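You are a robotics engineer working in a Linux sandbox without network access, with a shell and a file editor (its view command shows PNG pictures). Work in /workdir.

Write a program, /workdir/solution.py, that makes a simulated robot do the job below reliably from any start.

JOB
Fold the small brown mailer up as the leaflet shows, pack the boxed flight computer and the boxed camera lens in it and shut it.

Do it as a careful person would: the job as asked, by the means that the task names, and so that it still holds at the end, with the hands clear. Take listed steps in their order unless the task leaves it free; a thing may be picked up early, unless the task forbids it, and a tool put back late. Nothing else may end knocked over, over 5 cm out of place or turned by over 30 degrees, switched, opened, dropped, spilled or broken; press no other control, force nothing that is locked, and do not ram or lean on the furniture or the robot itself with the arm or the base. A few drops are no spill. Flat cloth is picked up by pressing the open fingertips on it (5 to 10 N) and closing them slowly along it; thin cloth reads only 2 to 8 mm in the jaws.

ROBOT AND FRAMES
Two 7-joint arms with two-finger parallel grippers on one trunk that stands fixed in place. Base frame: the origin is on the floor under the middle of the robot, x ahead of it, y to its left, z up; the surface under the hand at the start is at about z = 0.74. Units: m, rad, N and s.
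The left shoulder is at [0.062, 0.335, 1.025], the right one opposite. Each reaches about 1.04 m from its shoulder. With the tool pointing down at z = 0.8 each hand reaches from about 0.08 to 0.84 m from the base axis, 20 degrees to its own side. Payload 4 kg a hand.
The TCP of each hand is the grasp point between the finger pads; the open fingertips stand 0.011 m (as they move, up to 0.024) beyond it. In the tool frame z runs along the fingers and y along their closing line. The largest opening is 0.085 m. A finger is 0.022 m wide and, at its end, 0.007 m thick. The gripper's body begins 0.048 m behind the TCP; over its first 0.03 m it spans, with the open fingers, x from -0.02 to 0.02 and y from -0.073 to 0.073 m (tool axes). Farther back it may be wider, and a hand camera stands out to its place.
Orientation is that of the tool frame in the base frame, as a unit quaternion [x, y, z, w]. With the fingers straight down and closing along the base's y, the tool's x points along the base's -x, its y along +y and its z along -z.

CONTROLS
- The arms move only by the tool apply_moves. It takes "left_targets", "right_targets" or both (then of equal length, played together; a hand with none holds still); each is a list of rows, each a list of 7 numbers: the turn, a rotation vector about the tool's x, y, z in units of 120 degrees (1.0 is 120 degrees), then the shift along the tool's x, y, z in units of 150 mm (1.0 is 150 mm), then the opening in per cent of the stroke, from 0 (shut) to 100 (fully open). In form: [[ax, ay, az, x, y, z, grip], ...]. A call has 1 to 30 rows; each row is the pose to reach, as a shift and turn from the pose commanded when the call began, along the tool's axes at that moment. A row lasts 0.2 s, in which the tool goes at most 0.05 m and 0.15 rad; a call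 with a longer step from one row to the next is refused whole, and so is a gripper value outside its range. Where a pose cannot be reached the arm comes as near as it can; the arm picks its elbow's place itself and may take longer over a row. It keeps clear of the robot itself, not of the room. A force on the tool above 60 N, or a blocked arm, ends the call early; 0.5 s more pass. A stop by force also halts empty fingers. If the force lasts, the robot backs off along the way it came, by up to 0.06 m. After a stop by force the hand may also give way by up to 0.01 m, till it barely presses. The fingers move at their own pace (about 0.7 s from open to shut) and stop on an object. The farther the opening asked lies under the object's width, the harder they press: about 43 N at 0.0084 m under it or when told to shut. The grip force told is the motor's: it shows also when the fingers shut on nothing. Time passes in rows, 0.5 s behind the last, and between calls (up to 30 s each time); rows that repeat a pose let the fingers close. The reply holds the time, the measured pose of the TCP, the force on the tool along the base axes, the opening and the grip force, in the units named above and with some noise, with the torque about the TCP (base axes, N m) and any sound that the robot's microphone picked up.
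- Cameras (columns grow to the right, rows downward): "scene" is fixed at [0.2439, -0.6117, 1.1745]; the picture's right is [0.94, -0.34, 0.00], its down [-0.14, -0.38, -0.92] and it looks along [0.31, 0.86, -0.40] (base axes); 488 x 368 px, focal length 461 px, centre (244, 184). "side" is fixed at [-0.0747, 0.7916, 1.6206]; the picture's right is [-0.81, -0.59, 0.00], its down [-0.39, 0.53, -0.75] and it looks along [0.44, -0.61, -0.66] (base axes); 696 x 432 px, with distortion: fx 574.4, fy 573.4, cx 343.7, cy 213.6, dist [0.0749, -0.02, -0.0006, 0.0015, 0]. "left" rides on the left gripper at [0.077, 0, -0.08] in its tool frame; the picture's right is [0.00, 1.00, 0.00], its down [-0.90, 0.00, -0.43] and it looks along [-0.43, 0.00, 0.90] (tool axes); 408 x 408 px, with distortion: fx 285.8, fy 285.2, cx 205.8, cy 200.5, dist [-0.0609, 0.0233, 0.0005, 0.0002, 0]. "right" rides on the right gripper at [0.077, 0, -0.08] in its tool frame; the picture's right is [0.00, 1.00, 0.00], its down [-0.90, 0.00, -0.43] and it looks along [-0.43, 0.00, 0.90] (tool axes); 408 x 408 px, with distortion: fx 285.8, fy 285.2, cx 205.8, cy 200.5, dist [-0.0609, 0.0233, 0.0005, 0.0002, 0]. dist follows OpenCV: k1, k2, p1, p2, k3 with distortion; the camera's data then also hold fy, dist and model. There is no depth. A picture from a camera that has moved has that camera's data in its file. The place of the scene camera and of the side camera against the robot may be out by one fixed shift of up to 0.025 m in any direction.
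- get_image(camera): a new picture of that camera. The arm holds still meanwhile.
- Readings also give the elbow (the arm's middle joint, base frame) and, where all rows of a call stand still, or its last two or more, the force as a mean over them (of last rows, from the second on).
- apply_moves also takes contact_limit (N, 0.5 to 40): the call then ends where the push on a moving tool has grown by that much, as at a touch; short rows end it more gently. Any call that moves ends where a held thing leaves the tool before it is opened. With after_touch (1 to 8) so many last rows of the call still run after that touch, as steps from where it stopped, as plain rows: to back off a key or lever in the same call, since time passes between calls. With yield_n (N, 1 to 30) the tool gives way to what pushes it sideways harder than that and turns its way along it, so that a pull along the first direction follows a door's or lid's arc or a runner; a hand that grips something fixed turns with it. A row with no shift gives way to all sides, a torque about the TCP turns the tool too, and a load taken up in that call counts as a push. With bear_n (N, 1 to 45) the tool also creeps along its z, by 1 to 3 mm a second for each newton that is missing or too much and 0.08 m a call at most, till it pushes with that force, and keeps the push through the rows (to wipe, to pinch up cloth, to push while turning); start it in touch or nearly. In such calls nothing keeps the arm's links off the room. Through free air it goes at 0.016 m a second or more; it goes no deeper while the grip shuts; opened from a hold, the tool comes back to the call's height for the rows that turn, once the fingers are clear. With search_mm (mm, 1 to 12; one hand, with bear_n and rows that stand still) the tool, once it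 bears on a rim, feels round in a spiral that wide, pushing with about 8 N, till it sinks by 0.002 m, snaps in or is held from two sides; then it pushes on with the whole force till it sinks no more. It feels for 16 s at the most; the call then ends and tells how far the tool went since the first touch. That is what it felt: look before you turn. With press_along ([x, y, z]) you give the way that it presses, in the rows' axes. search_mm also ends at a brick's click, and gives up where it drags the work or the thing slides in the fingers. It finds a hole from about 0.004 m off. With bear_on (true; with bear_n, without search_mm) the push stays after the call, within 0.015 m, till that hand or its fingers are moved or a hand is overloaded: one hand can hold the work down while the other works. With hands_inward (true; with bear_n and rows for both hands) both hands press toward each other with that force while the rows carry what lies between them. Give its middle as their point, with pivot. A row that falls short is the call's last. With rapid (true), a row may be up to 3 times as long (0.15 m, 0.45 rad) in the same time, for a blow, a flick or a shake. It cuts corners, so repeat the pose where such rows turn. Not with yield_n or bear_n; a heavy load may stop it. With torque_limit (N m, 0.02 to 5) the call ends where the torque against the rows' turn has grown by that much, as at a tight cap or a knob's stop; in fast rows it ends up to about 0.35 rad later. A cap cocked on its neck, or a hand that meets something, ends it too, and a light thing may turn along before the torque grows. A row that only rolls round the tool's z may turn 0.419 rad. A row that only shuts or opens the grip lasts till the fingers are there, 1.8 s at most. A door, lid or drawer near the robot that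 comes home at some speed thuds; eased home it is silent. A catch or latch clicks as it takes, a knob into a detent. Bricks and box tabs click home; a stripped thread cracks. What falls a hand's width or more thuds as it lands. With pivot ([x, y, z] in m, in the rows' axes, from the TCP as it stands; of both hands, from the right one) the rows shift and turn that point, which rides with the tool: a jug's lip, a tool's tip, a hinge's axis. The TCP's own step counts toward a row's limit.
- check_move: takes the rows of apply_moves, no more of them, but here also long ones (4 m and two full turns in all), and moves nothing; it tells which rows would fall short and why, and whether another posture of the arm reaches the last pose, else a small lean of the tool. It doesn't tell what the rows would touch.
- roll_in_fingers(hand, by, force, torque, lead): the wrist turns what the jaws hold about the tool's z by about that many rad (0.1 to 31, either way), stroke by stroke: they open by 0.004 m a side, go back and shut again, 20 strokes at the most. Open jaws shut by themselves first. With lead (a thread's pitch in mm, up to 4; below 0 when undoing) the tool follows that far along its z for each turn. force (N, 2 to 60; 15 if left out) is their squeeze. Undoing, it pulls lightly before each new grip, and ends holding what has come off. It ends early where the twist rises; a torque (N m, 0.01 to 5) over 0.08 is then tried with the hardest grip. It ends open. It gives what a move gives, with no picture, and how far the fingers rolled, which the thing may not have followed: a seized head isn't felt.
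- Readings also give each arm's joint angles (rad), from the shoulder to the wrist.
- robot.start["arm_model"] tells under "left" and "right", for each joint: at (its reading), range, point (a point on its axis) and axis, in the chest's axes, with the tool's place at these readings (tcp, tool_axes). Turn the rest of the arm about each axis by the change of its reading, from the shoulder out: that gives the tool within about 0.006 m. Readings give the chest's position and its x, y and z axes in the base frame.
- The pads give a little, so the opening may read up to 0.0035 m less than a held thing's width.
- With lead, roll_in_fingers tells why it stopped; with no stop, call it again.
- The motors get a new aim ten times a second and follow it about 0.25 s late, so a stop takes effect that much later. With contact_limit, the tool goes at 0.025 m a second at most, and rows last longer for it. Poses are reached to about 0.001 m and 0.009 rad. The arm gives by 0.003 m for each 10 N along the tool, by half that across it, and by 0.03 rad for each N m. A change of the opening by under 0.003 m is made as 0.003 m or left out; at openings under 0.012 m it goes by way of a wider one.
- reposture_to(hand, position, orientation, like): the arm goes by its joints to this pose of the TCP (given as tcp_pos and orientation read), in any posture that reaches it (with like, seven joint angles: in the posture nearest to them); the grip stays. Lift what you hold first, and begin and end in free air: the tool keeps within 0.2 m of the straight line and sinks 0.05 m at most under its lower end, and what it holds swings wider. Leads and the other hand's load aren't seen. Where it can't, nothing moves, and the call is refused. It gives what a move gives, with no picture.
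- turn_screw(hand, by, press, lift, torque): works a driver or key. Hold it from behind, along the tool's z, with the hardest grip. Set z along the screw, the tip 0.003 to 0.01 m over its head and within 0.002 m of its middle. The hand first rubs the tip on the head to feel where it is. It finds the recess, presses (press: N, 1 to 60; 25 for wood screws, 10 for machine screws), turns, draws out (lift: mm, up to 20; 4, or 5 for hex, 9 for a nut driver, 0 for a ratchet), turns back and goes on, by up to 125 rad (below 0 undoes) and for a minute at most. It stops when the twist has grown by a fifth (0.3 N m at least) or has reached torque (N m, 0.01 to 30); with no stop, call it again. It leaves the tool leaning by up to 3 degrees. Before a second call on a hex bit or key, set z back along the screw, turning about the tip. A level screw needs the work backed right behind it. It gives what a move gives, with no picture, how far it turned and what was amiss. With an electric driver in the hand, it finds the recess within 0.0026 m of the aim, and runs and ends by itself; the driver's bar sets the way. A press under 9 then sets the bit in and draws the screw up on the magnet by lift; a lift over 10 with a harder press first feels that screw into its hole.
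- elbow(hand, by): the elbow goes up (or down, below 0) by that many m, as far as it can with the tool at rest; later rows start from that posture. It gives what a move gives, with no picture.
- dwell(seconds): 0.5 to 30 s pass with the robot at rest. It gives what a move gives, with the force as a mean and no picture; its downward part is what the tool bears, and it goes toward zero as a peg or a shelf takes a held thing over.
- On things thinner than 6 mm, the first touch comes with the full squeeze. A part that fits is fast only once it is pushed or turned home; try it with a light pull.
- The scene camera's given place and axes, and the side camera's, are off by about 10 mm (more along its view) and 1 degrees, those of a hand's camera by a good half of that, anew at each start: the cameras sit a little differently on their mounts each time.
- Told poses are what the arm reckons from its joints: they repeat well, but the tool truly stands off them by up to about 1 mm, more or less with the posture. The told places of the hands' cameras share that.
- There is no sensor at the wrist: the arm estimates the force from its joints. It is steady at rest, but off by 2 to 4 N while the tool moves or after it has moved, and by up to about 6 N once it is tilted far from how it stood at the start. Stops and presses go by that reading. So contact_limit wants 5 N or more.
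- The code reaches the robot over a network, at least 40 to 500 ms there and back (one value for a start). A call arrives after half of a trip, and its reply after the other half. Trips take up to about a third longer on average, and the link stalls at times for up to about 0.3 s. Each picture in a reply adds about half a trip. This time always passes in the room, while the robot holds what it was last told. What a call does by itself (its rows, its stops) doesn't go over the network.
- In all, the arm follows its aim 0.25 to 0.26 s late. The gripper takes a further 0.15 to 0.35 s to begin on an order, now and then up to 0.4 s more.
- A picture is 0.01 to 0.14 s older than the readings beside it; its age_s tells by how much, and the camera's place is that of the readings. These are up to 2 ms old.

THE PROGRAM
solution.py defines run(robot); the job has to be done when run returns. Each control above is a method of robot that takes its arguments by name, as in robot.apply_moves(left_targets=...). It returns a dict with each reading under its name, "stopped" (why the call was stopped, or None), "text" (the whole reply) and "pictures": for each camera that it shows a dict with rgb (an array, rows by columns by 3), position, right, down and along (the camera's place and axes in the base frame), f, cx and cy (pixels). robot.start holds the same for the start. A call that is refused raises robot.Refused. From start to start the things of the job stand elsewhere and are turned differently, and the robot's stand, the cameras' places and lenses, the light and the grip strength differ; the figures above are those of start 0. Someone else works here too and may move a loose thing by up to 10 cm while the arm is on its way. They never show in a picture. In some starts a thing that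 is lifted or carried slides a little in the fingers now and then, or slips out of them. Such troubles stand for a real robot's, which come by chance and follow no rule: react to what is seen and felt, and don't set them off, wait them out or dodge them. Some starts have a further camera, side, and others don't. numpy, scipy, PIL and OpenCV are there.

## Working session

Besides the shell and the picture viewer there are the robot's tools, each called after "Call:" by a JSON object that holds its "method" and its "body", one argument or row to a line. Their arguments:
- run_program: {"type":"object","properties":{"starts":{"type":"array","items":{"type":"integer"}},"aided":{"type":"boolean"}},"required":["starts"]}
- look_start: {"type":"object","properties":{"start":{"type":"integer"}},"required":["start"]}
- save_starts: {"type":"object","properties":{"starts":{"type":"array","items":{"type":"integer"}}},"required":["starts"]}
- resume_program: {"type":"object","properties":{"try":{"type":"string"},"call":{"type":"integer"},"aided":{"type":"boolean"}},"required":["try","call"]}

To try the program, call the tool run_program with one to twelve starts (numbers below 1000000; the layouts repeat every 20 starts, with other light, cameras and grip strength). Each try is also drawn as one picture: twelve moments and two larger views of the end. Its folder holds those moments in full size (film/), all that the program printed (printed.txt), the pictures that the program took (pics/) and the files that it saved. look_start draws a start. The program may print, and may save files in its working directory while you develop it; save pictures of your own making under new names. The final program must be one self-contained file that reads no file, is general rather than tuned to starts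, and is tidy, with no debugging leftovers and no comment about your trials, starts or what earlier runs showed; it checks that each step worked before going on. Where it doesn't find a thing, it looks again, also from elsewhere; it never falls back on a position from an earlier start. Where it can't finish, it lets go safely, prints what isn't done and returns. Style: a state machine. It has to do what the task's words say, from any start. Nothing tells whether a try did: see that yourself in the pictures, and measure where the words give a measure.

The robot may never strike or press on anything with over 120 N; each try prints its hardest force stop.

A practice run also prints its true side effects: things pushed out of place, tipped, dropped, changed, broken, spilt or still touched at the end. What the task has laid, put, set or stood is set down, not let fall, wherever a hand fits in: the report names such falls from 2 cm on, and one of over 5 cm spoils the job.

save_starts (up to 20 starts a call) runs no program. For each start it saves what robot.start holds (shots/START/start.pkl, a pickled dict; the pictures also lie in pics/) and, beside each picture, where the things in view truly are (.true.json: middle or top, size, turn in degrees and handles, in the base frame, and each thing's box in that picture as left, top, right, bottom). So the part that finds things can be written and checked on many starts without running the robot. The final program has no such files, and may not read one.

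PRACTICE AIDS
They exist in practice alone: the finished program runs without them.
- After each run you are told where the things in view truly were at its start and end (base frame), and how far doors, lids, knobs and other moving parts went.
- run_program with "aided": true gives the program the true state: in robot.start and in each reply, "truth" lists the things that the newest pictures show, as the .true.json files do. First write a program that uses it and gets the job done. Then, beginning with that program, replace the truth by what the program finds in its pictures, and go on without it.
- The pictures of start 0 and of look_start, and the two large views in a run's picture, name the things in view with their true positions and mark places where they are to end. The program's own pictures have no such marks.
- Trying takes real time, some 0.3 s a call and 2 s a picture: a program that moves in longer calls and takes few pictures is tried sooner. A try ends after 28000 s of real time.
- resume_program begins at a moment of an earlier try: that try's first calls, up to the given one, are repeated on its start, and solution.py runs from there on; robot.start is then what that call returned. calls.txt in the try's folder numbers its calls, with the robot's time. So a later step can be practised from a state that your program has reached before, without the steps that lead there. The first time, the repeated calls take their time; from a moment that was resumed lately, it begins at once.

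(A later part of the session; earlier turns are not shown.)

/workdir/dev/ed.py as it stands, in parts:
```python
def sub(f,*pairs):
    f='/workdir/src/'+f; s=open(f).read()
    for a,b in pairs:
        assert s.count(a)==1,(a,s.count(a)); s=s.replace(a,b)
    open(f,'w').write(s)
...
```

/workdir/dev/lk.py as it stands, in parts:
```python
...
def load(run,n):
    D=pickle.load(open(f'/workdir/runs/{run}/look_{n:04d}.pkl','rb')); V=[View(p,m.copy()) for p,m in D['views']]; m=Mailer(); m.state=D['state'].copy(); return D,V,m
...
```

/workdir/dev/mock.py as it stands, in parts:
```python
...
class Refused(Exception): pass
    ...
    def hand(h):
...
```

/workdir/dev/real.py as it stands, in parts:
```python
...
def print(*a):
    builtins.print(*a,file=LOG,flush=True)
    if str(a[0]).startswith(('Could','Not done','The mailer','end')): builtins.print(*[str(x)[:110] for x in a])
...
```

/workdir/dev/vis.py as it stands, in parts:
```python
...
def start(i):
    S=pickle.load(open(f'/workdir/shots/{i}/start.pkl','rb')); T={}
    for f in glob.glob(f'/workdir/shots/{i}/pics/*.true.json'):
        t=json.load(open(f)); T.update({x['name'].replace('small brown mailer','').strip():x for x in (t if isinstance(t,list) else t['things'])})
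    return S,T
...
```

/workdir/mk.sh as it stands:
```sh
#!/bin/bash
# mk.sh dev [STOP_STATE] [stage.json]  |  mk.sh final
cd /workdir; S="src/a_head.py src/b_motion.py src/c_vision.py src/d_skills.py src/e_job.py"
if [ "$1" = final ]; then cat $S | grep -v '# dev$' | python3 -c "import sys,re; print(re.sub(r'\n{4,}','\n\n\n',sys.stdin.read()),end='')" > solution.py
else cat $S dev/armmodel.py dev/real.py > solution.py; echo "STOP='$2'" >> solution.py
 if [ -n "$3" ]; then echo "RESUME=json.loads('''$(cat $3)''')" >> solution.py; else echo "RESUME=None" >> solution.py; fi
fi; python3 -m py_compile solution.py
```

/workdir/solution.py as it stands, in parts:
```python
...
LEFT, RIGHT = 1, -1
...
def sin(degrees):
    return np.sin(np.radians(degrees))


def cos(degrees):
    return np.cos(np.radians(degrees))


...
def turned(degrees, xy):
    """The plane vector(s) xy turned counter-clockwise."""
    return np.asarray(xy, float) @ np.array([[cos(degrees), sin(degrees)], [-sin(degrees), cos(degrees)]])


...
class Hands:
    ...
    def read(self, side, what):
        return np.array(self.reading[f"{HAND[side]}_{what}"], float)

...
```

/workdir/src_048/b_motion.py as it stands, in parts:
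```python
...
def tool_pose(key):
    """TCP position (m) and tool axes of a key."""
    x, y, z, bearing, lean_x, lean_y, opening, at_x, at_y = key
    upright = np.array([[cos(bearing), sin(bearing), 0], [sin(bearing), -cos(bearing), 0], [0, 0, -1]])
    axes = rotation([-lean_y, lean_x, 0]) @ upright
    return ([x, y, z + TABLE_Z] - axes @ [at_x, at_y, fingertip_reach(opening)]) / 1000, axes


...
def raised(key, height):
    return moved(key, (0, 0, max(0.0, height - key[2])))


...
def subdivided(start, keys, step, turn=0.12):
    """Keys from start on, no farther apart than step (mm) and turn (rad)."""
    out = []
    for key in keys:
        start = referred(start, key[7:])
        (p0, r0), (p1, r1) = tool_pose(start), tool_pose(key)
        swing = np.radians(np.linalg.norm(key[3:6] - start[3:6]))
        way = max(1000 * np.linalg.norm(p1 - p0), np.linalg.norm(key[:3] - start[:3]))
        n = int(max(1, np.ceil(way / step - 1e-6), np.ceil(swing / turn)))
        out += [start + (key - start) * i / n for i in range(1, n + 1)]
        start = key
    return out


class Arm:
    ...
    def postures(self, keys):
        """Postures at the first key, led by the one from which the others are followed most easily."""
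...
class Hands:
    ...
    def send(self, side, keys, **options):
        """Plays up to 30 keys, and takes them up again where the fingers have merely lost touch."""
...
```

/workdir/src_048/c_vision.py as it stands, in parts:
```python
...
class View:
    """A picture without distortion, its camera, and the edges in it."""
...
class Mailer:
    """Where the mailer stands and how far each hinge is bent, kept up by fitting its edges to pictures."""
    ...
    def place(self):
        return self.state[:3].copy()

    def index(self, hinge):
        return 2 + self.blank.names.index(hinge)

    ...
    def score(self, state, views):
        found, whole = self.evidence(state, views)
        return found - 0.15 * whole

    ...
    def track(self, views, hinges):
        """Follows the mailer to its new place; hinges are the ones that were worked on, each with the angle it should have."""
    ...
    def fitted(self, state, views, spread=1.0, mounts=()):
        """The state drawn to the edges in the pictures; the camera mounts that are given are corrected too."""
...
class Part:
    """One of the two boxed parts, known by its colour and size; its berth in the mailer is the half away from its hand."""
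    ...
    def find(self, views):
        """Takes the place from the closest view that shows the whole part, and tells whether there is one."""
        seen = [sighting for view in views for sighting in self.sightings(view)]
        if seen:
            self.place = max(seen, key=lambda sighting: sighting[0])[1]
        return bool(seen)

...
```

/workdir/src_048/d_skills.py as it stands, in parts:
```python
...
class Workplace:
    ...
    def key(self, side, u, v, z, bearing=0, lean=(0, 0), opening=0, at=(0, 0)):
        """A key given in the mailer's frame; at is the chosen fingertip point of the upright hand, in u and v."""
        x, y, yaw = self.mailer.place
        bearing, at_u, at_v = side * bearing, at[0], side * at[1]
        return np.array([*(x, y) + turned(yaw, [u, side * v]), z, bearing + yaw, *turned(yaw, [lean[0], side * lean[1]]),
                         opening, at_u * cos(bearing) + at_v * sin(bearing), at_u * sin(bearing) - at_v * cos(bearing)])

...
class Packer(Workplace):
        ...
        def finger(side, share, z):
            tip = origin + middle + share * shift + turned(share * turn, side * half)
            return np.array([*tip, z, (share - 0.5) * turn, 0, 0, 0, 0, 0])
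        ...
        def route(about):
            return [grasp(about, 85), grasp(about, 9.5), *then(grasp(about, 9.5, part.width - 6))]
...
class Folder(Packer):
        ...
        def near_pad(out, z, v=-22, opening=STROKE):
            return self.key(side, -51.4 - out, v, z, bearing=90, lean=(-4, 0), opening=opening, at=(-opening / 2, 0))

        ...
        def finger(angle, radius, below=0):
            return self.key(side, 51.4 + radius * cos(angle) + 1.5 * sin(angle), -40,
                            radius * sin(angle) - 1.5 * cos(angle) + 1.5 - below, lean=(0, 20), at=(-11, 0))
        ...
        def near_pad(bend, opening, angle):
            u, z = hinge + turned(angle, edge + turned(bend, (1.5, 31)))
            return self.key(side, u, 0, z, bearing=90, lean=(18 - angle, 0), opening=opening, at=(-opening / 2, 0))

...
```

View /workdir/runs/048_start31/film.png

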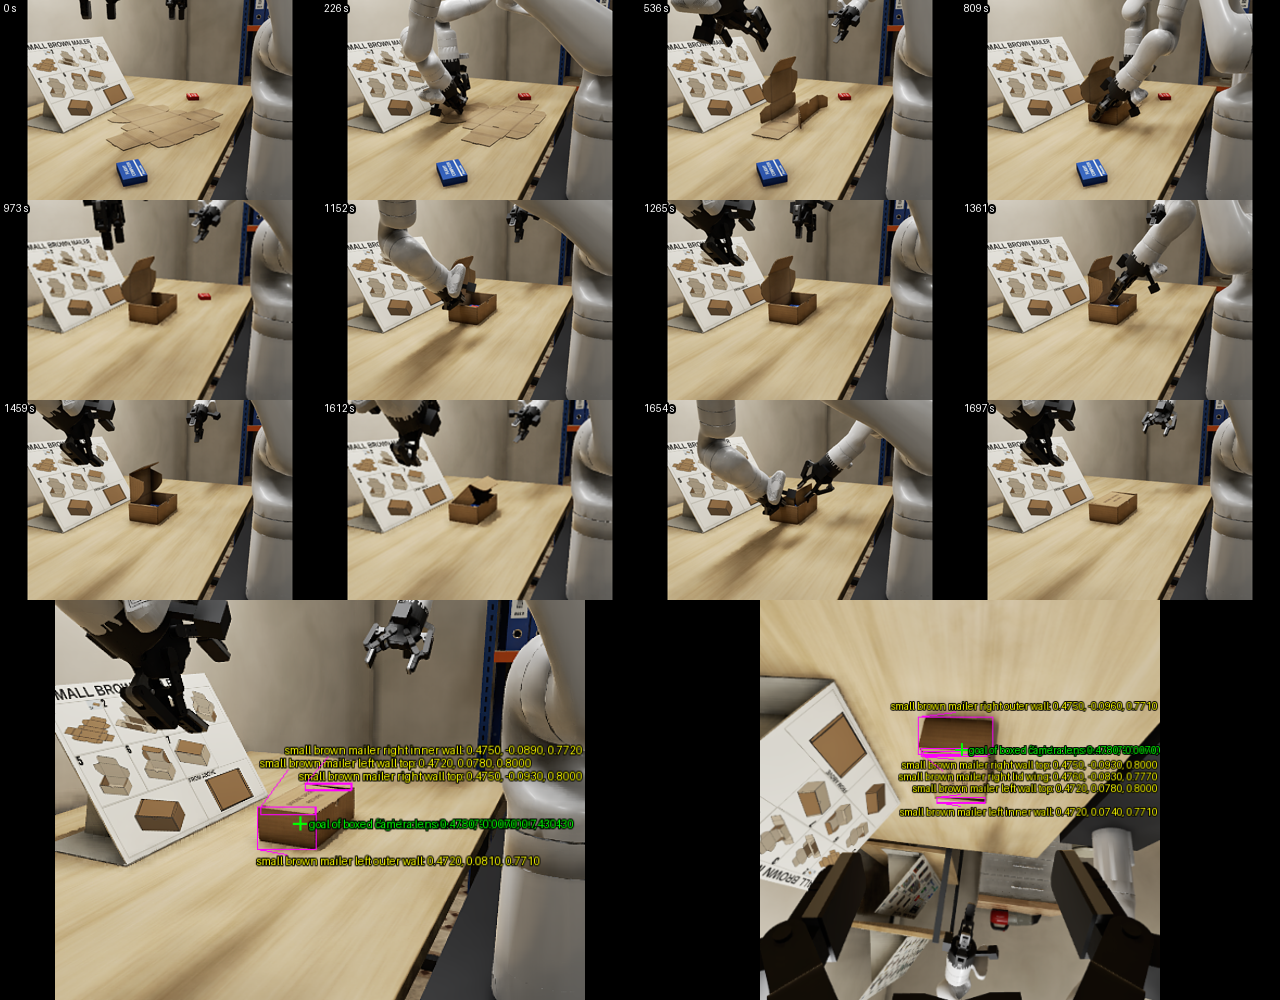

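```bash
cd /workdir && awk 'length>120 {print FILENAME":"FNR": "$0}' src/*.py | grep -v '# dev$'; python3 - <<'E'
import ast,re,collections
src=open('solution.py').read(); t=ast.parse(src)
defs=[n.name for n in ast.walk(t) if isinstance(n,(ast.FunctionDef,ast.ClassDef))]
names=collections.Counter(re.findall(r'[A-Za-z_]\w*',src))
print('unused defs',[d for d in defs if names[d]<2])
print('once',[n for n in {x.id for x in ast.walk(t) if isinstance(x,ast.Name)}|{x.attr for x in ast.walk(t) if isinstance(x,ast.Attribute) and isinstance(x.ctx,ast.Store)} if names[n]<2])
for f in ast.walk(t):
    if isinstance(f,ast.FunctionDef):
        st={x.id for x in ast.walk(f) if isinstance(x,ast.Name) and isinstance(x.ctx,ast.Store)}|{a.arg for a in f.args.args}
        ld={x.id for x in ast.walk(f) if isinstance(x,ast.Name) and isinstance(x.ctx,ast.Load)}
        u=st-ld-{'_','self'}
        if u: print(f.name,u)
E
grep -n -i -E "dev|truth|log\(|note|trial|start [0-9]|open\(" solution.py
```

```text
src/b_motion.py:192:                 nearest = int(np.argmin([np.linalg.norm(p - p0) + 0.1 * np.linalg.norm(r - r0) for p, r in map(tool_pose, keys)]))
src/b_motion.py:235:         self.send(side, rows or [self.key[side]] * 4, bear_n=force, press_along=list(along), **({"bear_on": True} if stay else {}))
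src/c_vision.py:9:     wing = [(113.6, 77.2), (117.8, 90), (123, 99.3), (133, 110.6), (143.5, 118.8), (159, 126.5), (188, 126.5), (204, 77.2)]
src/c_vision.py:16:         for part, parent, outline in (("front ear", "front wall", ear * (-1, 1)), ("back ear", "back wall", ear), ("wing", "lid", wing),
src/c_vision.py:19:                                       ("inner wall", f"{name} wall top", [(-49, 154), (49, 154), (46.4, 211.3), (-46.4, 211.3)])):
src/c_vision.py:50:                     rows += [(panel, pieces + int(t * cuts), bool(beyond), face, *point, 1.5 + 1.5 * face, *out, 0) for face in (1, -1)]
src/c_vision.py:92:         self.lens = np.array([[picture["f"], 0, picture["cx"]], [0, picture.get("fy", picture["f"]), picture["cy"]], [0, 0, 1]])
src/c_vision.py:103:         self.coloured = {"red": (red - green > 0.2) & (red + blue - 2 * green > 0.36) & (red > -1.3), "blue": blue - red > 0.7}
src/c_vision.py:106:         dark = cv2.morphologyEx(np.uint8((self.rgb[..., 0] < 55) & ~self.brown), cv2.MORPH_OPEN, np.ones((4, 4), np.uint8))
src/c_vision.py:113:         self.field = np.dstack([doubled.real, doubled.imag, np.ones_like(red)]).astype(np.float32) * self.usable[..., None]
src/c_vision.py:222:         self.state = max((self.fitted(state, views, spread) for state in candidates), key=lambda state: self.score(state, views))
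src/c_vision.py:230:         """Follows the mailer to its new place; hinges are the ones that were worked on, each with the angle it should have."""
src/c_vision.py:268:                 member = (np.unique(self.blank.piece[numbers])[:, None] == self.blank.piece[numbers]) * counts.min(0) * np.minimum(scale, 1)
src/c_vision.py:292:     """One of the two boxed parts, known by its colour and size; its berth in the mailer is the half away from its hand."""
src/c_vision.py:303:         rim = place[:2] + turned(place[2], np.array([(1, 1), (1, -1), (-1, -1), (-1, 1)]) * (self.length / 2, self.width / 2))
src/c_vision.py:326:             fit = min((least_squares(misfit, (x, y, yaw), max_nfev=15) for yaw in (0, 45, 90, 135)), key=lambda fit: fit.cost)
src/d_skills.py:8:         self.parts = [Part("boxed flight computer", "blue", 72, 52, LEFT), Part("boxed camera lens", "red", 56, 46, RIGHT)]
src/d_skills.py:17:         """Takes the hand to where its camera overlooks the mailer or another target; tip and bearing are told for the left."""
src/d_skills.py:57:         for side, x, y in ((part.side, 430, 310), (part.side, 400, 140), (-part.side, 400, 140), (-part.side, 430, 310)):
src/d_skills.py:90:         return np.array([*(x, y) + turned(yaw, [u, side * v]), z, bearing + yaw, *turned(yaw, [lean[0], side * lean[1]]),
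src/d_skills.py:196:         self.mailer.state[:3] = *origin + middle + portion * shift - turned(portion * turn, middle), yaw + portion * turn
src/d_skills.py:238:         """Grips a part across its width, after a last look from just above it; then gives the keys that follow a grip."""
src/d_skills.py:249:             hover, *rest = min(map(route, (-140 * side, 40 * side)), key=lambda keys: max(1, hands.arm[side].postures(keys)[1][0]))
src/d_skills.py:372:         """Lifts a flat flap by the friction of a pad on its edge, until it stays half raised; the pad ends beside that edge."""
src/d_skills.py:418:             return self.key(side, 51.4 + 159.5 * cos(angle) - 26 * sin(lean), 0, 1.5 + 159.5 * sin(angle) + 26 * cos(lean),
src/d_skills.py:451:             return near_pad(radius * cos(angle) + 1.5 * sin(angle), 1.5 + radius * sin(angle) - 1.5 * cos(angle), 24, 32)
src/d_skills.py:477:         rise = [finger(a, 160, np.interp(a, [43, 85], [26, 14])) for a in np.linspace(min(self.mailer["back wall"], 80), 88, 10)]
src/d_skills.py:528:             corner = (88.1, 1.5) + turned(angle, (np.interp(angle, [0, 30], [78, 74]), np.interp(angle, [0, 30], [12, 10])))
src/d_skills.py:580:             return self.key(side, 52.5 - radius * sin(angle) + clear * cos(angle), 77.2 + radius * cos(angle) + clear * sin(angle),
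src/d_skills.py:611:         """Takes lid and tuck between the fingertips like a wedge, swings them down until the tuck is in, and presses it home."""
src/d_skills.py:626:         leave = [far_pad(np.interp(w, [31, 46], [64, 68]), w, np.interp(w, [31, 46], [-46, -22])) for w in range(34, 47, 3)]
src/e_job.py:36:             return {"front wall": (75, 87), "back wall": (75, 87), f"{name} back ear": square, f"{name} front ear": square}
unused defs ['__getitem__', '__setitem__']
once ['Exception', 'super', 'str', 'r1', 'property', 'sorted', 'slice', 'staticmethod', 'isinstance']
subdivided {'r0', 'r1'}
3:Lengths are in mm and angles in degrees unless noted; heights count from the table top.
447:        level = np.log(self.rgb + 12)
518:        """Notes that a side wall has clicked home, which fixes it, the ears in it and their walls."""
573:        trials = np.tile(self.state, (int((high - low) / 2) + 1, 1))
574:        trials[:, self.index(hinge)] = np.linspace(low, high, len(trials))
575:        self.state = max([self.state, *trials], key=lambda state: self.score(state, views))
```

```bash
cd /workdir && cat dev/ed.py && cp solution.py /tmp/before.py && python3 - <<'E'
exec(open('/workdir/dev/ed.py').read())
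sub('b_motion.py',
('''                nearest = int(np.argmin([np.linalg.norm(p - p0) + 0.1 * np.linalg.norm(r - r0) for p, r in map(tool_pose, keys)]))
''','''                gaps = [np.linalg.norm(p - p0) + 0.1 * np.linalg.norm(r - r0) for p, r in map(tool_pose, keys)]
                nearest = int(np.argmin(gaps))
'''),
('''        self.send(side, rows or [self.key[side]] * 4, bear_n=force, press_along=list(along), **({"bear_on": True} if stay else {}))
''','''        lasting = {"bear_on": True} if stay else {}
        self.send(side, rows or [self.key[side]] * 4, bear_n=force, press_along=list(along), **lasting)
'''),
('''        (p0, r0), (p1, r1) = tool_pose(start), tool_pose(key)
        swing = np.radians(np.linalg.norm(key[3:6] - start[3:6]))
        way = max(1000 * np.linalg.norm(p1 - p0), np.linalg.norm(key[:3] - start[:3]))
''','''        swing = np.radians(np.linalg.norm(key[3:6] - start[3:6]))
        way = max(1000 * np.linalg.norm(tool_pose(key)[0] - tool_pose(start)[0]), np.linalg.norm(key[:3] - start[:3]))
'''))
sub('c_vision.py',
('''    wing = [(113.6, 77.2), (117.8, 90), (123, 99.3), (133, 110.6), (143.5, 118.8), (159, 126.5), (188, 126.5), (204, 77.2)]
''','''    wing = [(113.6, 77.2), (117.8, 90), (123, 99.3), (133, 110.6),
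            (143.5, 118.8), (159, 126.5), (188, 126.5), (204, 77.2)]
    inner_wall = [(-49, 154), (49, 154), (46.4, 211.3), (-46.4, 211.3)]
'''),
('''(("front ear", "front wall", ear * (-1, 1)), ("back ear", "back wall", ear), ("wing", "lid", wing),
''','''(("front ear", "front wall", ear * (-1, 1)),
                                      ("back ear", "back wall", ear),
                                      ("wing", "lid", wing),
'''),
('''f"{name} wall top", [(-49, 154), (49, 154), (46.4, 211.3), (-46.4, 211.3)])):''','''f"{name} wall top", inner_wall)):'''),
('''1.5 + 1.5 * face, *out, 0) for face in (1, -1)]''','''1.5 + 1.5 * face, *out, 0)
                             for face in (1, -1)]'''),
('''np.array([[picture["f"], 0, picture["cx"]], [0, picture.get("fy", picture["f"]), picture["cy"]], [0, 0, 1]])''',
'''np.array([[picture["f"], 0, picture["cx"]],
                              [0, picture.get("fy", picture["f"]), picture["cy"]],
                              [0, 0, 1]])'''),
('''& (red > -1.3), "blue": blue - red > 0.7}''','''& (red > -1.3),
                         "blue": blue - red > 0.7}'''),
('''        dark = cv2.morphologyEx(np.uint8((self.rgb[..., 0] < 55) & ~self.brown), cv2.MORPH_OPEN, np.ones((4, 4), np.uint8))
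''','''        dark = np.uint8((self.rgb[..., 0] < 55) & ~self.brown)
        dark = cv2.morphologyEx(dark, cv2.MORPH_OPEN, np.ones((4, 4), np.uint8))
'''),
('''np.ones_like(red)]).astype(np.float32) * self.usable[..., None]''','''np.ones_like(red)]).astype(np.float32)
        self.field *= self.usable[..., None]'''),
('''        self.state = max((self.fitted(state, views, spread) for state in candidates), key=lambda state: self.score(state, views))
''','''        fits = [self.fitted(state, views, spread) for state in candidates]
        self.state = max(fits, key=lambda state: self.score(state, views))
'''),
('''"""Follows the mailer to its new place; hinges are the ones that were worked on, each with the angle it should have."""''',
'''"""Follows the mailer to its new place; hinges gives those worked on, each with the angle it should have."""'''),
('''                member = (np.unique(self.blank.piece[numbers])[:, None] == self.blank.piece[numbers]) * counts.min(0) * np.minimum(scale, 1)
''','''                pieces = self.blank.piece[numbers]
                member = (np.unique(pieces)[:, None] == pieces) * counts.min(0) * np.minimum(scale, 1)
'''),
('''"""One of the two boxed parts, known by its colour and size; its berth in the mailer is the half away from its hand."""''',
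'''"""A boxed part, known by its colour and size; its berth in the mailer is the half away from its hand."""'''),
('''        rim = place[:2] + turned(place[2], np.array([(1, 1), (1, -1), (-1, -1), (-1, 1)]) * (self.length / 2, self.width / 2))
''','''        outline = np.array([(1, 1), (1, -1), (-1, -1), (-1, 1)]) * (self.length / 2, self.width / 2)
        rim = place[:2] + turned(place[2], outline)
'''),
('''            fit = min((least_squares(misfit, (x, y, yaw), max_nfev=15) for yaw in (0, 45, 90, 135)), key=lambda fit: fit.cost)
''','''            fits = [least_squares(misfit, (x, y, yaw), max_nfev=15) for yaw in (0, 45, 90, 135)]
            fit = min(fits, key=lambda fit: fit.cost)
'''),
('''        trials = np.tile(self.state, (int((high - low) / 2) + 1, 1))
        trials[:, self.index(hinge)] = np.linspace(low, high, len(trials))
        self.state = max([self.state, *trials], key''','''        states = np.tile(self.state, (int((high - low) / 2) + 1, 1))
        states[:, self.index(hinge)] = np.linspace(low, high, len(states))
        self.state = max([self.state, *states], key'''))
sub('d_skills.py',
('''72, 52, LEFT), Part(''','''72, 52, LEFT),
                      Part('''),
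('''"""Takes the hand to where its camera overlooks the mailer or another target; tip and bearing are told for the left."""''',
'''"""Takes the hand to where its camera overlooks the mailer or a target; tip and bearing are for the left."""'''),
('''        for side, x, y in ((part.side, 430, 310), (part.side, 400, 140), (-part.side, 400, 140), (-part.side, 430, 310)):
''','''        near, far = part.side, -part.side
        for side, x, y in ((near, 430, 310), (near, 400, 140), (far, 400, 140), (far, 430, 310)):
'''),
('''        return np.array([*(x, y) + turned(yaw, [u, side * v]), z, bearing + yaw, *turned(yaw, [lean[0], side * lean[1]]),
                         opening, at_u * cos''','''        return np.array([*(x, y) + turned(yaw, [u, side * v]), z, bearing + yaw,
                         *turned(yaw, [lean[0], side * lean[1]]), opening,
                         at_u * cos'''),
('''        self.mailer.state[:3] = *origin + middle + portion * shift - turned(portion * turn, middle), yaw + portion * turn
''','''        self.mailer.state[:2] = origin + middle + portion * shift - turned(portion * turn, middle)
        self.mailer.state[2] = yaw + portion * turn
'''),
('''"""Grips a part across its width, after a last look from just above it; then gives the keys that follow a grip."""''',
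'''"""Grips a part across its width, after a last look from above; `then` gives the keys that follow a grip."""'''),
('''            hover, *rest = min(map(route, (-140 * side, 40 * side)), key=lambda keys: max(1, hands.arm[side].postures(keys)[1][0]))
''','''            routes = [route(-140 * side), route(40 * side)]
            hover, *rest = min(routes, key=lambda keys: max(1, hands.arm[side].postures(keys)[1][0]))
'''),
('''"""Lifts a flat flap by the friction of a pad on its edge, until it stays half raised; the pad ends beside that edge."""''',
'''"""Lifts a flat flap by the friction of a pad on its edge until it stays half raised; the pad ends beside it."""'''),
('''            return self.key(side, 51.4 + 159.5 * cos(angle) - 26 * sin(lean), 0, 1.5 + 159.5 * sin(angle) + 26 * cos(lean),
                            bearing=90, lean=(-lean, 0), opening=opening)
''','''            u, z = 51.4 + 159.5 * cos(angle) - 26 * sin(lean), 1.5 + 159.5 * sin(angle) + 26 * cos(lean)
            return self.key(side, u, 0, z, bearing=90, lean=(-lean, 0), opening=opening)
'''),
('''            return near_pad(radius * cos(angle) + 1.5 * sin(angle), 1.5 + radius * sin(angle) - 1.5 * cos(angle), 24, 32)
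''','''            out, z = radius * cos(angle) + 1.5 * sin(angle), 1.5 + radius * sin(angle) - 1.5 * cos(angle)
            return near_pad(out, z, 24, 32)
'''),
('''        rise = [finger(a, 160, np.interp(a, [43, 85], [26, 14])) for a in np.linspace(min(self.mailer["back wall"], 80), 88, 10)]
''','''        start = min(self.mailer["back wall"], 80)
        rise = [finger(a, 160, np.interp(a, [43, 85], [26, 14])) for a in np.linspace(start, 88, 10)]
'''),
('''            corner = (88.1, 1.5) + turned(angle, (np.interp(angle, [0, 30], [78, 74]), np.interp(angle, [0, 30], [12, 10])))
''','''            along, above = np.interp(angle, [0, 30], [78, 74]), np.interp(angle, [0, 30], [12, 10])
            corner = (88.1, 1.5) + turned(angle, (along, above))
'''),
('''            return self.key(side, 52.5 - radius * sin(angle) + clear * cos(angle), 77.2 + radius * cos(angle) + clear * sin(angle),
                            97, bearing=-180, lean''','''            u, v = 52.5 - radius * sin(angle) + clear * cos(angle), 77.2 + radius * cos(angle) + clear * sin(angle)
            return self.key(side, u, v, 97, bearing=-180, lean'''),
('''"""Takes lid and tuck between the fingertips like a wedge, swings them down until the tuck is in, and presses it home."""''',
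'''"""Takes lid and tuck between the fingertips like a wedge, swings the tuck in, and presses the lid home."""'''),
('''np.interp(w, [31, 46], [-46, -22])) for w in range(34, 47, 3)]''','''np.interp(w, [31, 46], [-46, -22]))
                 for w in range(34, 47, 3)]'''))
sub('e_job.py',
('''            return {"front wall": (75, 87), "back wall": (75, 87), f"{name} back ear": square, f"{name} front ear": square}
''','''            return {"front wall": (75, 87), "back wall": (75, 87),
                    f"{name} back ear": square, f"{name} front ear": square}
'''))
E
./mk.sh final; awk 'length>120 {print FNR": "$0}' solution.py; diff /tmp/before.py solution.py | grep -c '^[<>]'; cat dev/stub.py | head -60
```

```text
def sub(f,*pairs):
    f='/workdir/src/'+f; s=open(f).read()
    for a,b in pairs:
        assert s.count(a)==1,(a,s.count(a)); s=s.replace(a,b)
    open(f,'w').write(s)
def between(f,a,b,new):
    f='/workdir/src/'+f; s=open(f).read(); i=s.index(a); j=s.index(b,i); open(f,'w').write(s[:i]+new+s[j:])
105
"""Kinematic stub: flow, row limits and arm costs, with faked vision."""
import sys,pickle,time,json,glob
for f in('a_head','b_motion','c_vision','d_skills','e_job'): exec(open(f'/workdir/src/{f}.py').read())
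np.set_printoptions(suppress=True,linewidth=200,precision=2)
class Stub:
    class Refused(Exception): pass
    def __init__(s,i):
        S=s.S=pickle.load(open(f'/workdir/shots/{i}/start.pkl','rb')); s.t=0; s.calls=0; s.rep=0
        s.arm={h:Arm(S['arm_model'][h],np.array(S['chest position']),sd) for sd,h in HAND.items()}
        s.p={h:(np.array(S[h+'_tcp_pos']),Rotation.from_quat(S[h+'_orientation']).as_matrix()) for h in s.arm}
        s.q={h:np.array(S[h+'_joint angles']) for h in s.arm}; s.w={h:.085 for h in s.arm}; s.worst={}; s.start={**S,**s.reply()}; s.floor={h:0 for h in s.arm}
    def reply(s,stopped=None,text=''):
        o=dict(stopped=stopped,text=text,clock=round(s.t)); s.calls+=1
        for h in s.arm: o.update({h+'_tcp_pos':s.p[h][0],h+'_orientation':Rotation.from_matrix(s.p[h][1]).as_quat(),h+'_grip_width':s.w[h],h+'_joint angles':s.q[h],h+'_force':np.zeros(3)})
        return o
    def apply_moves(s,**k):
        for h in s.arm:
            rows=k.get(h+'_targets')
            if not rows: continue
            assert len(rows)<=30; p0,R0=s.p[h]
            if 'contact_limit' in k and k['contact_limit']<10: rows=rows[:max(1,len(rows)//2)]
            for r in np.array(rows):
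                p,R=p0+R0@r[3:6]*.15,R0@rotation(r[:3]*120)
                assert np.linalg.norm(p-s.p[h][0])<=.05 and np.linalg.norm(rotation_vector(R.T@s.p[h][1]))<=.15 and 0<=r[6]<=100,(h,r,p-s.p[h][0],rotation_vector(R.T@s.p[h][1]))
                s.p[h]=p,R; w=r[6]*.00085; s.w[h]=w if w>0 else .008
                if h=='left' and abs(w-.046)<1e-4 or h=='right' and abs(w-.040)<1e-4: s.w[h]=w+.005
                key=key_of(1,1000*p+R[:,2]*fingertip_reach(0)-[0,0,TABLE_Z],R,0)
                q,c=s.arm[h].reach(s.q[h][None],key,3); s.q[h]=q[0]; s.t+=.2
                if c[0]>s.worst.get(h,(0,))[0]: s.worst[h]=(round(float(c[0]),2),q[0].round(1).tolist(),key[:6].round().tolist())
        s.t+=.6
        return s.reply('touch' if k.get('contact_limit',10)<10 else None,'click' if k.get('bear_n')==28 else '')
    def dwell(s,seconds): s.t+=seconds; return s.reply()
    def reposture_to(s,hand,position,like,orientation):
        s.q[hand]=np.array(like); s.p[hand]=np.array(position),Rotation.from_quat(orientation).as_matrix(); s.t+=8; s.rep+=1; return s.reply()
class Flow(Job):
    def __init__(s,i,foot):
        super().__init__(Stub(i)); s.f=foot; s.T={}; s.pics=0
        for f in glob.glob(f'/workdir/shots/{i}/pics/*.true.json'):
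            t=json.load(open(f)); s.T.update({x['name']:x for x in (t if isinstance(t,list) else t['things'])})
        s.hands.note=lambda sd,*a: print('    ',s.step.name,HAND[sd],*a)
        for p in s.parts: p.find=lambda v:True; p.shows_in=lambda m,v:True
    def view(s,c): s.pics+=1
    def survey(s):
        for side in HAND: s.hands.park(side)
        s.mailer.state[:2]=WORK_AREA; s.views_from_round_about(WORK_AREA); s.foot=s.f
        g=lambda t,o=0:np.array([t['centre'][0]*1000,t['centre'][1]*1000,wrap(t['yaw']+o)])
        s.mailer.state[:3]=g(s.T['small brown mailer'],90)
        for p in s.parts: p.place=g(s.T[p.name])
    def slide(s,*c): s.out.append('slide'); super().slide(*c)
    def look(s,hinges=None,views=None):
        s.pics+=3
        for h,l in (hinges or {}).items(): s.mailer[h]=np.mean(l)
    def set_down(s,p,spot): s.out.append(f'{p.colour}{p.place[:2].round()}>{spot.round()}'); super().set_down(p,spot)
    def seen_in_mailer(s,p): return p.berth+0
    def check_seat(s,p): pass
    def seen(s,*a): pass
    def log(s,*a): pass
    def stage(s):
        w={h:v for h,v in s.robot.worst.items() if v[0]>1.7}
        if w: print('   before',s.step.name,w)
```

```bash
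cd /workdir && python3 - <<'E'
exec(open('/workdir/dev/ed.py').read())
sub('d_skills.py',('''"""Lifts a flat flap by the friction of a pad on its edge until it stays half raised; the pad ends beside it."""''','''"""Lifts a flat flap by the friction of a pad on its edge until it stays half raised."""''')) if False else None
E
sed -n 60,80p dev/stub.py; for d in src_048 src; do sed "s#/workdir/src/#/workdir/$d/#; s#def apply_moves(s,\*\*k):#def apply_moves(s,**k):\n        import hashlib; globals()['HH']=hashlib.md5((globals().get('HH','')+str({a:np.round(b,9).tolist() for a,b in k.items()})).encode()).hexdigest()#" dev/stub.py > /tmp/stub_$d.py; echo "print(HH)" >> /tmp/stub_$d.py; (python3 /tmp/stub_$d.py 12 | tail -2 | cut -c1-200) & done; wait
cat > /tmp/veq.py <<'E'
import sys,pickle,glob
for f in('a_head','b_motion','c_vision'): exec(open(f'/workdir/{sys.argv[1]}/{f}.py').read())
out=[]
fs=sorted(glob.glob('/workdir/runs/048_start31/look_*.pkl'))
for f in fs[1:40:8]:
    d=pickle.load(open(f,'rb')); V=[View(p,m) for p,m in d['views']]; m=Mailer(); m.state=d['prev'].copy(); m.locked=d['locked']; m.track(V,d['what'] or {})
    p=Part('x','blue',72,52,1); p.find(V); out+=[*m.state,*(p.place if p.place is not None else [])]
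print(len(out),repr(np.abs(out).sum()))
E
python3 /tmp/veq.py src_048; python3 /tmp/veq.py src
```

```text
        if w: print('   before',s.step.name,w)
        s.robot.worst={}
FEET=[750,750,750,700,800,750,700,650,650,700,650,650,700,650,750,650,750,700,700,650]
if __name__=='__main__':
  for i in map(int,sys.argv[1:]):
    t=time.time(); f=Flow(i,FEET[i]+3); f.out=[]; f.run(); f.stage(); print(i,FEET[i],f.mailer.place,*f.out,'t',round(f.robot.t),'calls',f.robot.calls,'rep',f.robot.rep,'pics',f.pics,f'cpu {time.time()-t:.0f}')
110 np.float64(8650.479613164887)
110 np.float64(8650.479613164887)Traceback (most recent call last):
  File "/tmp/stub_src.py", line 66, in <module>
    t=time.time(); f=Flow(i,FEET[i]+3); f.out=[]; f.run(); f.stage(); print(i,FEET[i],f.mailer.place,*f.out,'t',round(f.robot.t),'calls',f.robot.calls,'rep',f.robot.rep,'pics',f.pics,f'cpu {time.time()-t:.0f}')
                                                  ~~~~~^^
  File "<string>", line 61, in run
  File "<string>", line 72, in carry_out
  File "<string>", line 429, in raise_lid
  File "<string>", line 112, in press_down
  File "<string>", line 236, in bear
  File "<string>", line 200, in send
  File "<string>", line 184, in call
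  File "/tmp/stub_src.py", line 17, in apply_moves
    import hashlib; globals()['HH']=hashlib.md5((globals().get('HH','')+str({a:np.round(b,9).tolist() for a,b in k.items()})).encode()).hexdigest()
                                                                               ~~~~~~~~^^^^^
    return _wrapfunc(a, 'round', decimals=decimals, out=out)
    return _wrapit(obj, method, *args, **kwds)
    result = getattr(arr, method)(*args, **kwds)
numpy._core._exceptions._UFuncOutputCastingError: Cannot cast ufunc 'multiply' output from dtype('float64') to dtype('bool') with casting rule 'same_kind'
Traceback (most recent call last):
  File "/tmp/stub_src_048.py", line 66, in <module>
    t=time.time(); f=Flow(i,FEET[i]+3); f.out=[]; f.run(); f.stage(); print(i,FEET[i],f.mailer.place,*f.out,'t',round(f.robot.t),'calls',f.robot.calls,'rep',f.robot.rep,'pics',f.pics,f'cpu {time.time()-t:.0f}')
                                                  ~~~~~^^
  File "<string>", line 60, in run
  File "<string>", line 71, in carry_out
  File "<string>", line 424, in raise_lid
  File "<string>", line 109, in press_down
  File "<string>", line 235, in bear
  File "<string>", line 200, in send
  File "<string>", line 185, in call
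  File "/tmp/stub_src_048.py", line 17, in apply_moves
    import hashlib; globals()['HH']=hashlib.md5((globals().get('HH','')+str({a:np.round(b,9).tolist() for a,b in k.items()})).encode()).hexdigest()
                                                                               ~~~~~~~~^^^^^
numpy._core._exceptions._UFuncOutputCastingError: Cannot cast ufunc 'multiply' output from dtype('float64') to dtype('bool') with casting rule 'same_kind'
```

```bash
cd /workdir && for d in src_048 src; do sed -i 's/np.round(b,9)/np.round(np.array(b,float),9)/' /tmp/stub_$d.py; (python3 /tmp/stub_$d.py 12 | tail -2 | cut -c1-200) & done; wait; ./mk.sh final; md5sum solution.py; cp solution.py /workdir/old/final_049.py
```

```text
12 700 [462.   0.   0.] blue[388. 336.]>[353. 340.] red[ 399. -338.]>[ 373. -380.] slide slide slide t 960 calls 332 rep 21 pics 117 cpu 7
34ca908e3d8d6ef93334a01708e91917
12 700 [462.   0.   0.] blue[388. 336.]>[353. 340.] red[ 399. -338.]>[ 373. -380.] slide slide slide t 960 calls 332 rep 21 pics 117 cpu 8
34ca908e3d8d6ef93334a01708e91917
cee5530c2cc9d8aeec53d728e6c7354f  solution.py
```

Call:
{"method": "run_program", "body": {
  "starts": [100,101,102,103,104,105,106,107,108,109]
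}}

```text
start 100: the program ran to its end; ended at 1201 s after 480 calls; force stops 0; side effects: none; picture: runs/049_start100/film.png
truly, at the start (base frame, m): small brown mailer middle [0.451, 0.124, 0.741], turned -78.0 degrees; boxed flight computer middle [0.529, 0.378, 0.748], turned 101.0 degrees; small brown mailer inside top [0.455, 0.125, 0.743], turned -78.0 degrees; boxed camera lens middle [0.509, -0.201, 0.748], turned -108.0 degrees; small brown mailer left back ear middle [0.508, 0.245, 0.741], turned to 0.0 degrees (shut 90.0, open 0.0); small brown mailer left lid wing middle [0.589, 0.253, 0.741], turned to 0.0 degrees (shut 90.0, open 0.0); small brown mailer left inner wall middle [0.415, 0.303, 0.741], turned to -0.0 degrees (shut 90.0, open 0.0); small brown mailer left wall top middle [0.421, 0.272, 0.741], turned to -0.0 degrees (shut 90.0, open 0.0); small brown mailer left outer wall middle [0.428, 0.24, 0.741], turned to -0.0 degrees (shut 90.0, open 0.0); small brown mailer back wall middle [0.531, 0.141, 0.741], turned to -0.0 degrees (shut 90.0, open 0.0); small brown mailer lid middle [0.609, 0.156, 0.741], turned to -0.0 degrees (shut 90.0, open 0.0); small brown mailer right inner wall middle [0.488, -0.055, 0.741], turned to -0.0 degrees (shut 90.0, open 0.0); small brown mailer right wall top middle [0.481, -0.023, 0.741], turned to -0.0 degrees (shut 90.0, open 0.0); small brown mailer left front ear middle [0.352, 0.214, 0.741], turned to -0.0 degrees (shut 90.0, open 0.0); small brown mailer right outer wall middle [0.475, 0.009, 0.741], turned to -0.0 degrees (shut 90.0, open 0.0); small brown mailer tuck flap middle [0.683, 0.171, 0.741], turned to -0.0 degrees (shut 90.0, open 0.0)
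truly, at the end (base frame, m): small brown mailer middle [0.483, -0.007, 0.741], turned -89.0 degrees; boxed flight computer middle [0.488, -0.044, 0.751], turned 2.0 degrees; small brown mailer inside top [0.487, -0.007, 0.743], turned -89.0 degrees; boxed camera lens middle [0.486, 0.031, 0.751], turned 2.0 degrees; small brown mailer right wall top middle [0.485, -0.092, 0.8], turned to 91.9 degrees (shut 90.0, open 0.0); small brown mailer left wall top middle [0.481, 0.078, 0.8], turned to 92.2 degrees (shut 90.0, open 0.0); small brown mailer right front ear middle [0.456, -0.093, 0.77], turned to 89.4 degrees (shut 90.0, open 0.0); small brown mailer right outer wall middle [0.485, -0.096, 0.771], turned to 89.5 degrees (shut 90.0, open 0.0); small brown mailer right inner wall middle [0.485, -0.088, 0.772], turned to 87.4 degrees (shut 90.0, open 0.0); small brown mailer right lid wing middle [0.486, -0.083, 0.777], turned to 94.0 degrees (shut 90.0, open 0.0); small brown mailer left outer wall middle [0.481, 0.081, 0.771], turned to 89.5 degrees (shut 90.0, open 0.0); small brown mailer right back ear middle [0.514, -0.092, 0.769], turned to 89.5 degrees (shut 90.0, open 0.0); small brown mailer left front ear middle [0.452, 0.077, 0.77], turned to 89.4 degrees (shut 90.0, open 0.0); small brown mailer left inner wall middle [0.481, 0.074, 0.772], turned to 87.1 degrees (shut 90.0, open 0.0); small brown mailer left lid wing middle [0.483, 0.068, 0.777], turned to 95.0 degrees (shut 90.0, open 0.0); small brown mailer left back ear middle [0.51, 0.079, 0.769], turned to 89.5 degrees (shut 90.0, open 0.0)
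truly, parts that move: small brown mailer left back ear turns from 90 (shut) to 0 (open) degrees: 0 at the start, -47.4 to 149.5 on the way, 89.5 at the end; small brown mailer left lid wing turns from 90 (shut) to 0 (open) degrees: 0 at the start, 0 to 161.1 on the way, 95 at the end; small brown mailer left inner wall turns from 90 (shut) to 0 (open) degrees: -0 at the start, -0 to 126 on the way, 87.1 at the end; small brown mailer left wall top turns from 90 (shut) to 0 (open) degrees: -0 at the start, -0.2 to 95.5 on the way, 92.2 at the end; small brown mailer left outer wall turns from 90 (shut) to 0 (open) degrees: -0 at the start, -0.1 to 90.5 on the way, 89.5 at the end; small brown mailer back wall turns from 90 (shut) to 0 (open) degrees: -0 at the start, -0.1 to 153.4 on the way, 91.2 at the end; small brown mailer lid turns from 90 (shut) to 0 (open) degrees: -0 at the start, -3.9 to 91.5 on the way, 91.5 at the end; small brown mailer right inner wall turns from 90 (shut) to 0 (open) degrees: -0 at the start, -0.4 to 126.7 on the way, 87.4 at the end
The mailer is folded, packed and shut.

start 101: the program ran to its end; ended at 1193 s after 482 calls; force stops 0; side effects: none; picture: runs/049_start101/film.png
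truly, at the start (base frame, m): small brown mailer middle [0.432, 0.025, 0.741], turned -107.0 degrees; boxed flight computer middle [0.457, 0.313, 0.748], turned -16.0 degrees; small brown mailer inside top [0.436, 0.024, 0.743], turned -107.0 degrees; boxed camera lens middle [0.521, -0.278, 0.748], turned -4.0 degrees; small brown mailer right lid wing middle [0.557, -0.116, 0.741], turned to 0.0 degrees (shut 90.0, open 0.0); small brown mailer right back ear middle [0.477, -0.101, 0.741], turned to 0.0 degrees (shut 90.0, open 0.0); small brown mailer left inner wall middle [0.486, 0.2, 0.741], turned to -0.0 degrees (shut 90.0, open 0.0); small brown mailer left wall top middle [0.476, 0.169, 0.741], turned to -0.0 degrees (shut 90.0, open 0.0); small brown mailer left outer wall middle [0.467, 0.138, 0.741], turned to -0.0 degrees (shut 90.0, open 0.0); small brown mailer lid middle [0.586, -0.022, 0.741], turned to -0.0 degrees (shut 90.0, open 0.0); small brown mailer right outer wall middle [0.398, -0.088, 0.741], turned to -0.0 degrees (shut 90.0, open 0.0); small brown mailer right wall top middle [0.388, -0.12, 0.741], turned to -0.0 degrees (shut 90.0, open 0.0); small brown mailer back wall middle [0.51, 0.001, 0.741], turned to -0.0 degrees (shut 90.0, open 0.0); small brown mailer right inner wall middle [0.379, -0.15, 0.741], turned to -0.0 degrees (shut 90.0, open 0.0); small brown mailer left front ear middle [0.387, 0.151, 0.741], turned to -0.0 degrees (shut 90.0, open 0.0); small brown mailer left back ear middle [0.54, 0.104, 0.741], turned to 0.0 degrees (shut 90.0, open 0.0)
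truly, at the end (base frame, m): small brown mailer middle [0.48, -0.008, 0.741], turned -88.0 degrees; boxed flight computer middle [0.485, -0.046, 0.751], turned -178.0 degrees; small brown mailer inside top [0.484, -0.008, 0.743], turned -88.0 degrees; boxed camera lens middle [0.484, 0.028, 0.751], turned 1.0 degrees; small brown mailer right wall top middle [0.482, -0.094, 0.8], turned to 91.6 degrees (shut 90.0, open 0.0); small brown mailer left wall top middle [0.478, 0.077, 0.8], turned to 91.9 degrees (shut 90.0, open 0.0); small brown mailer right front ear middle [0.453, -0.094, 0.77], turned to 89.4 degrees (shut 90.0, open 0.0); small brown mailer right outer wall middle [0.483, -0.097, 0.771], turned to 89.5 degrees (shut 90.0, open 0.0); small brown mailer right inner wall middle [0.482, -0.09, 0.772], turned to 87.7 degrees (shut 90.0, open 0.0); small brown mailer right lid wing middle [0.483, -0.083, 0.777], turned to 95.0 degrees (shut 90.0, open 0.0); small brown mailer right back ear middle [0.511, -0.093, 0.769], turned to 89.5 degrees (shut 90.0, open 0.0); small brown mailer left outer wall middle [0.478, 0.08, 0.771], turned to 89.5 degrees (shut 90.0, open 0.0); small brown mailer left front ear middle [0.448, 0.076, 0.77], turned to 89.4 degrees (shut 90.0, open 0.0); small brown mailer left inner wall middle [0.478, 0.073, 0.772], turned to 87.4 degrees (shut 90.0, open 0.0); small brown mailer left lid wing middle [0.479, 0.067, 0.777], turned to 94.3 degrees (shut 90.0, open 0.0); small brown mailer left back ear middle [0.506, 0.078, 0.769], turned to 89.5 degrees (shut 90.0, open 0.0)
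truly, parts that move: small brown mailer right lid wing turns from 90 (shut) to 0 (open) degrees: 0 at the start, 0 to 160.4 on the way, 95 at the end; small brown mailer right back ear turns from 90 (shut) to 0 (open) degrees: 0 at the start, -39.8 to 143 on the way, 89.5 at the end; small brown mailer left inner wall turns from 90 (shut) to 0 (open) degrees: -0 at the start, -0 to 125.6 on the way, 87.4 at the end; small brown mailer left wall top turns from 90 (shut) to 0 (open) degrees: -0 at the start, -0.2 to 95.1 on the way, 91.9 at the end; small brown mailer left outer wall turns from 90 (shut) to 0 (open) degrees: -0 at the start, -0.1 to 90.5 on the way, 89.5 at the end; small brown mailer lid turns from 90 (shut) to 0 (open) degrees: -0 at the start, -2.7 to 91.5 on the way, 91.5 at the end; small brown mailer right outer wall turns from 90 (shut) to 0 (open) degrees: -0 at the start, -0.2 to 90.5 on the way, 89.5 at the end; small brown mailer right wall top turns from 90 (shut) to 0 (open) degrees: -0 at the start, -0.4 to 95 on the way, 91.6 at the end
The mailer is folded, packed and shut.

start 102: the program ran to its end; ended at 1316 s after 517 calls; force stops 0; side effects: none; picture: runs/049_start102/film.png
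truly, at the start (base frame, m): small brown mailer middle [0.438, -0.057, 0.741], turned -113.0 degrees; boxed flight computer middle [0.532, 0.256, 0.748], turned -153.0 degrees; small brown mailer inside top [0.442, -0.059, 0.743], turned -113.0 degrees; boxed camera lens middle [0.497, -0.3, 0.748], turned 33.0 degrees; small brown mailer right back ear middle [0.469, -0.187, 0.741], turned to 0.0 degrees (shut 90.0, open 0.0); small brown mailer right lid wing middle [0.548, -0.211, 0.741], turned to 0.0 degrees (shut 90.0, open 0.0); small brown mailer right inner wall middle [0.367, -0.226, 0.741], turned to -0.0 degrees (shut 90.0, open 0.0); small brown mailer right wall top middle [0.379, -0.196, 0.741], turned to -0.0 degrees (shut 90.0, open 0.0); small brown mailer right outer wall middle [0.392, -0.166, 0.741], turned to -0.0 degrees (shut 90.0, open 0.0); small brown mailer back wall middle [0.513, -0.089, 0.741], turned to -0.0 degrees (shut 90.0, open 0.0); small brown mailer lid middle [0.586, -0.12, 0.741], turned to -0.0 degrees (shut 90.0, open 0.0); small brown mailer left front ear middle [0.406, 0.073, 0.741], turned to -0.0 degrees (shut 90.0, open 0.0); small brown mailer left inner wall middle [0.509, 0.111, 0.741], turned to -0.0 degrees (shut 90.0, open 0.0); small brown mailer left wall top middle [0.497, 0.082, 0.741], turned to -0.0 degrees (shut 90.0, open 0.0); small brown mailer right front ear middle [0.323, -0.125, 0.741], turned to -0.0 degrees (shut 90.0, open 0.0); small brown mailer left outer wall middle [0.484, 0.051, 0.741], turned to -0.0 degrees (shut 90.0, open 0.0)
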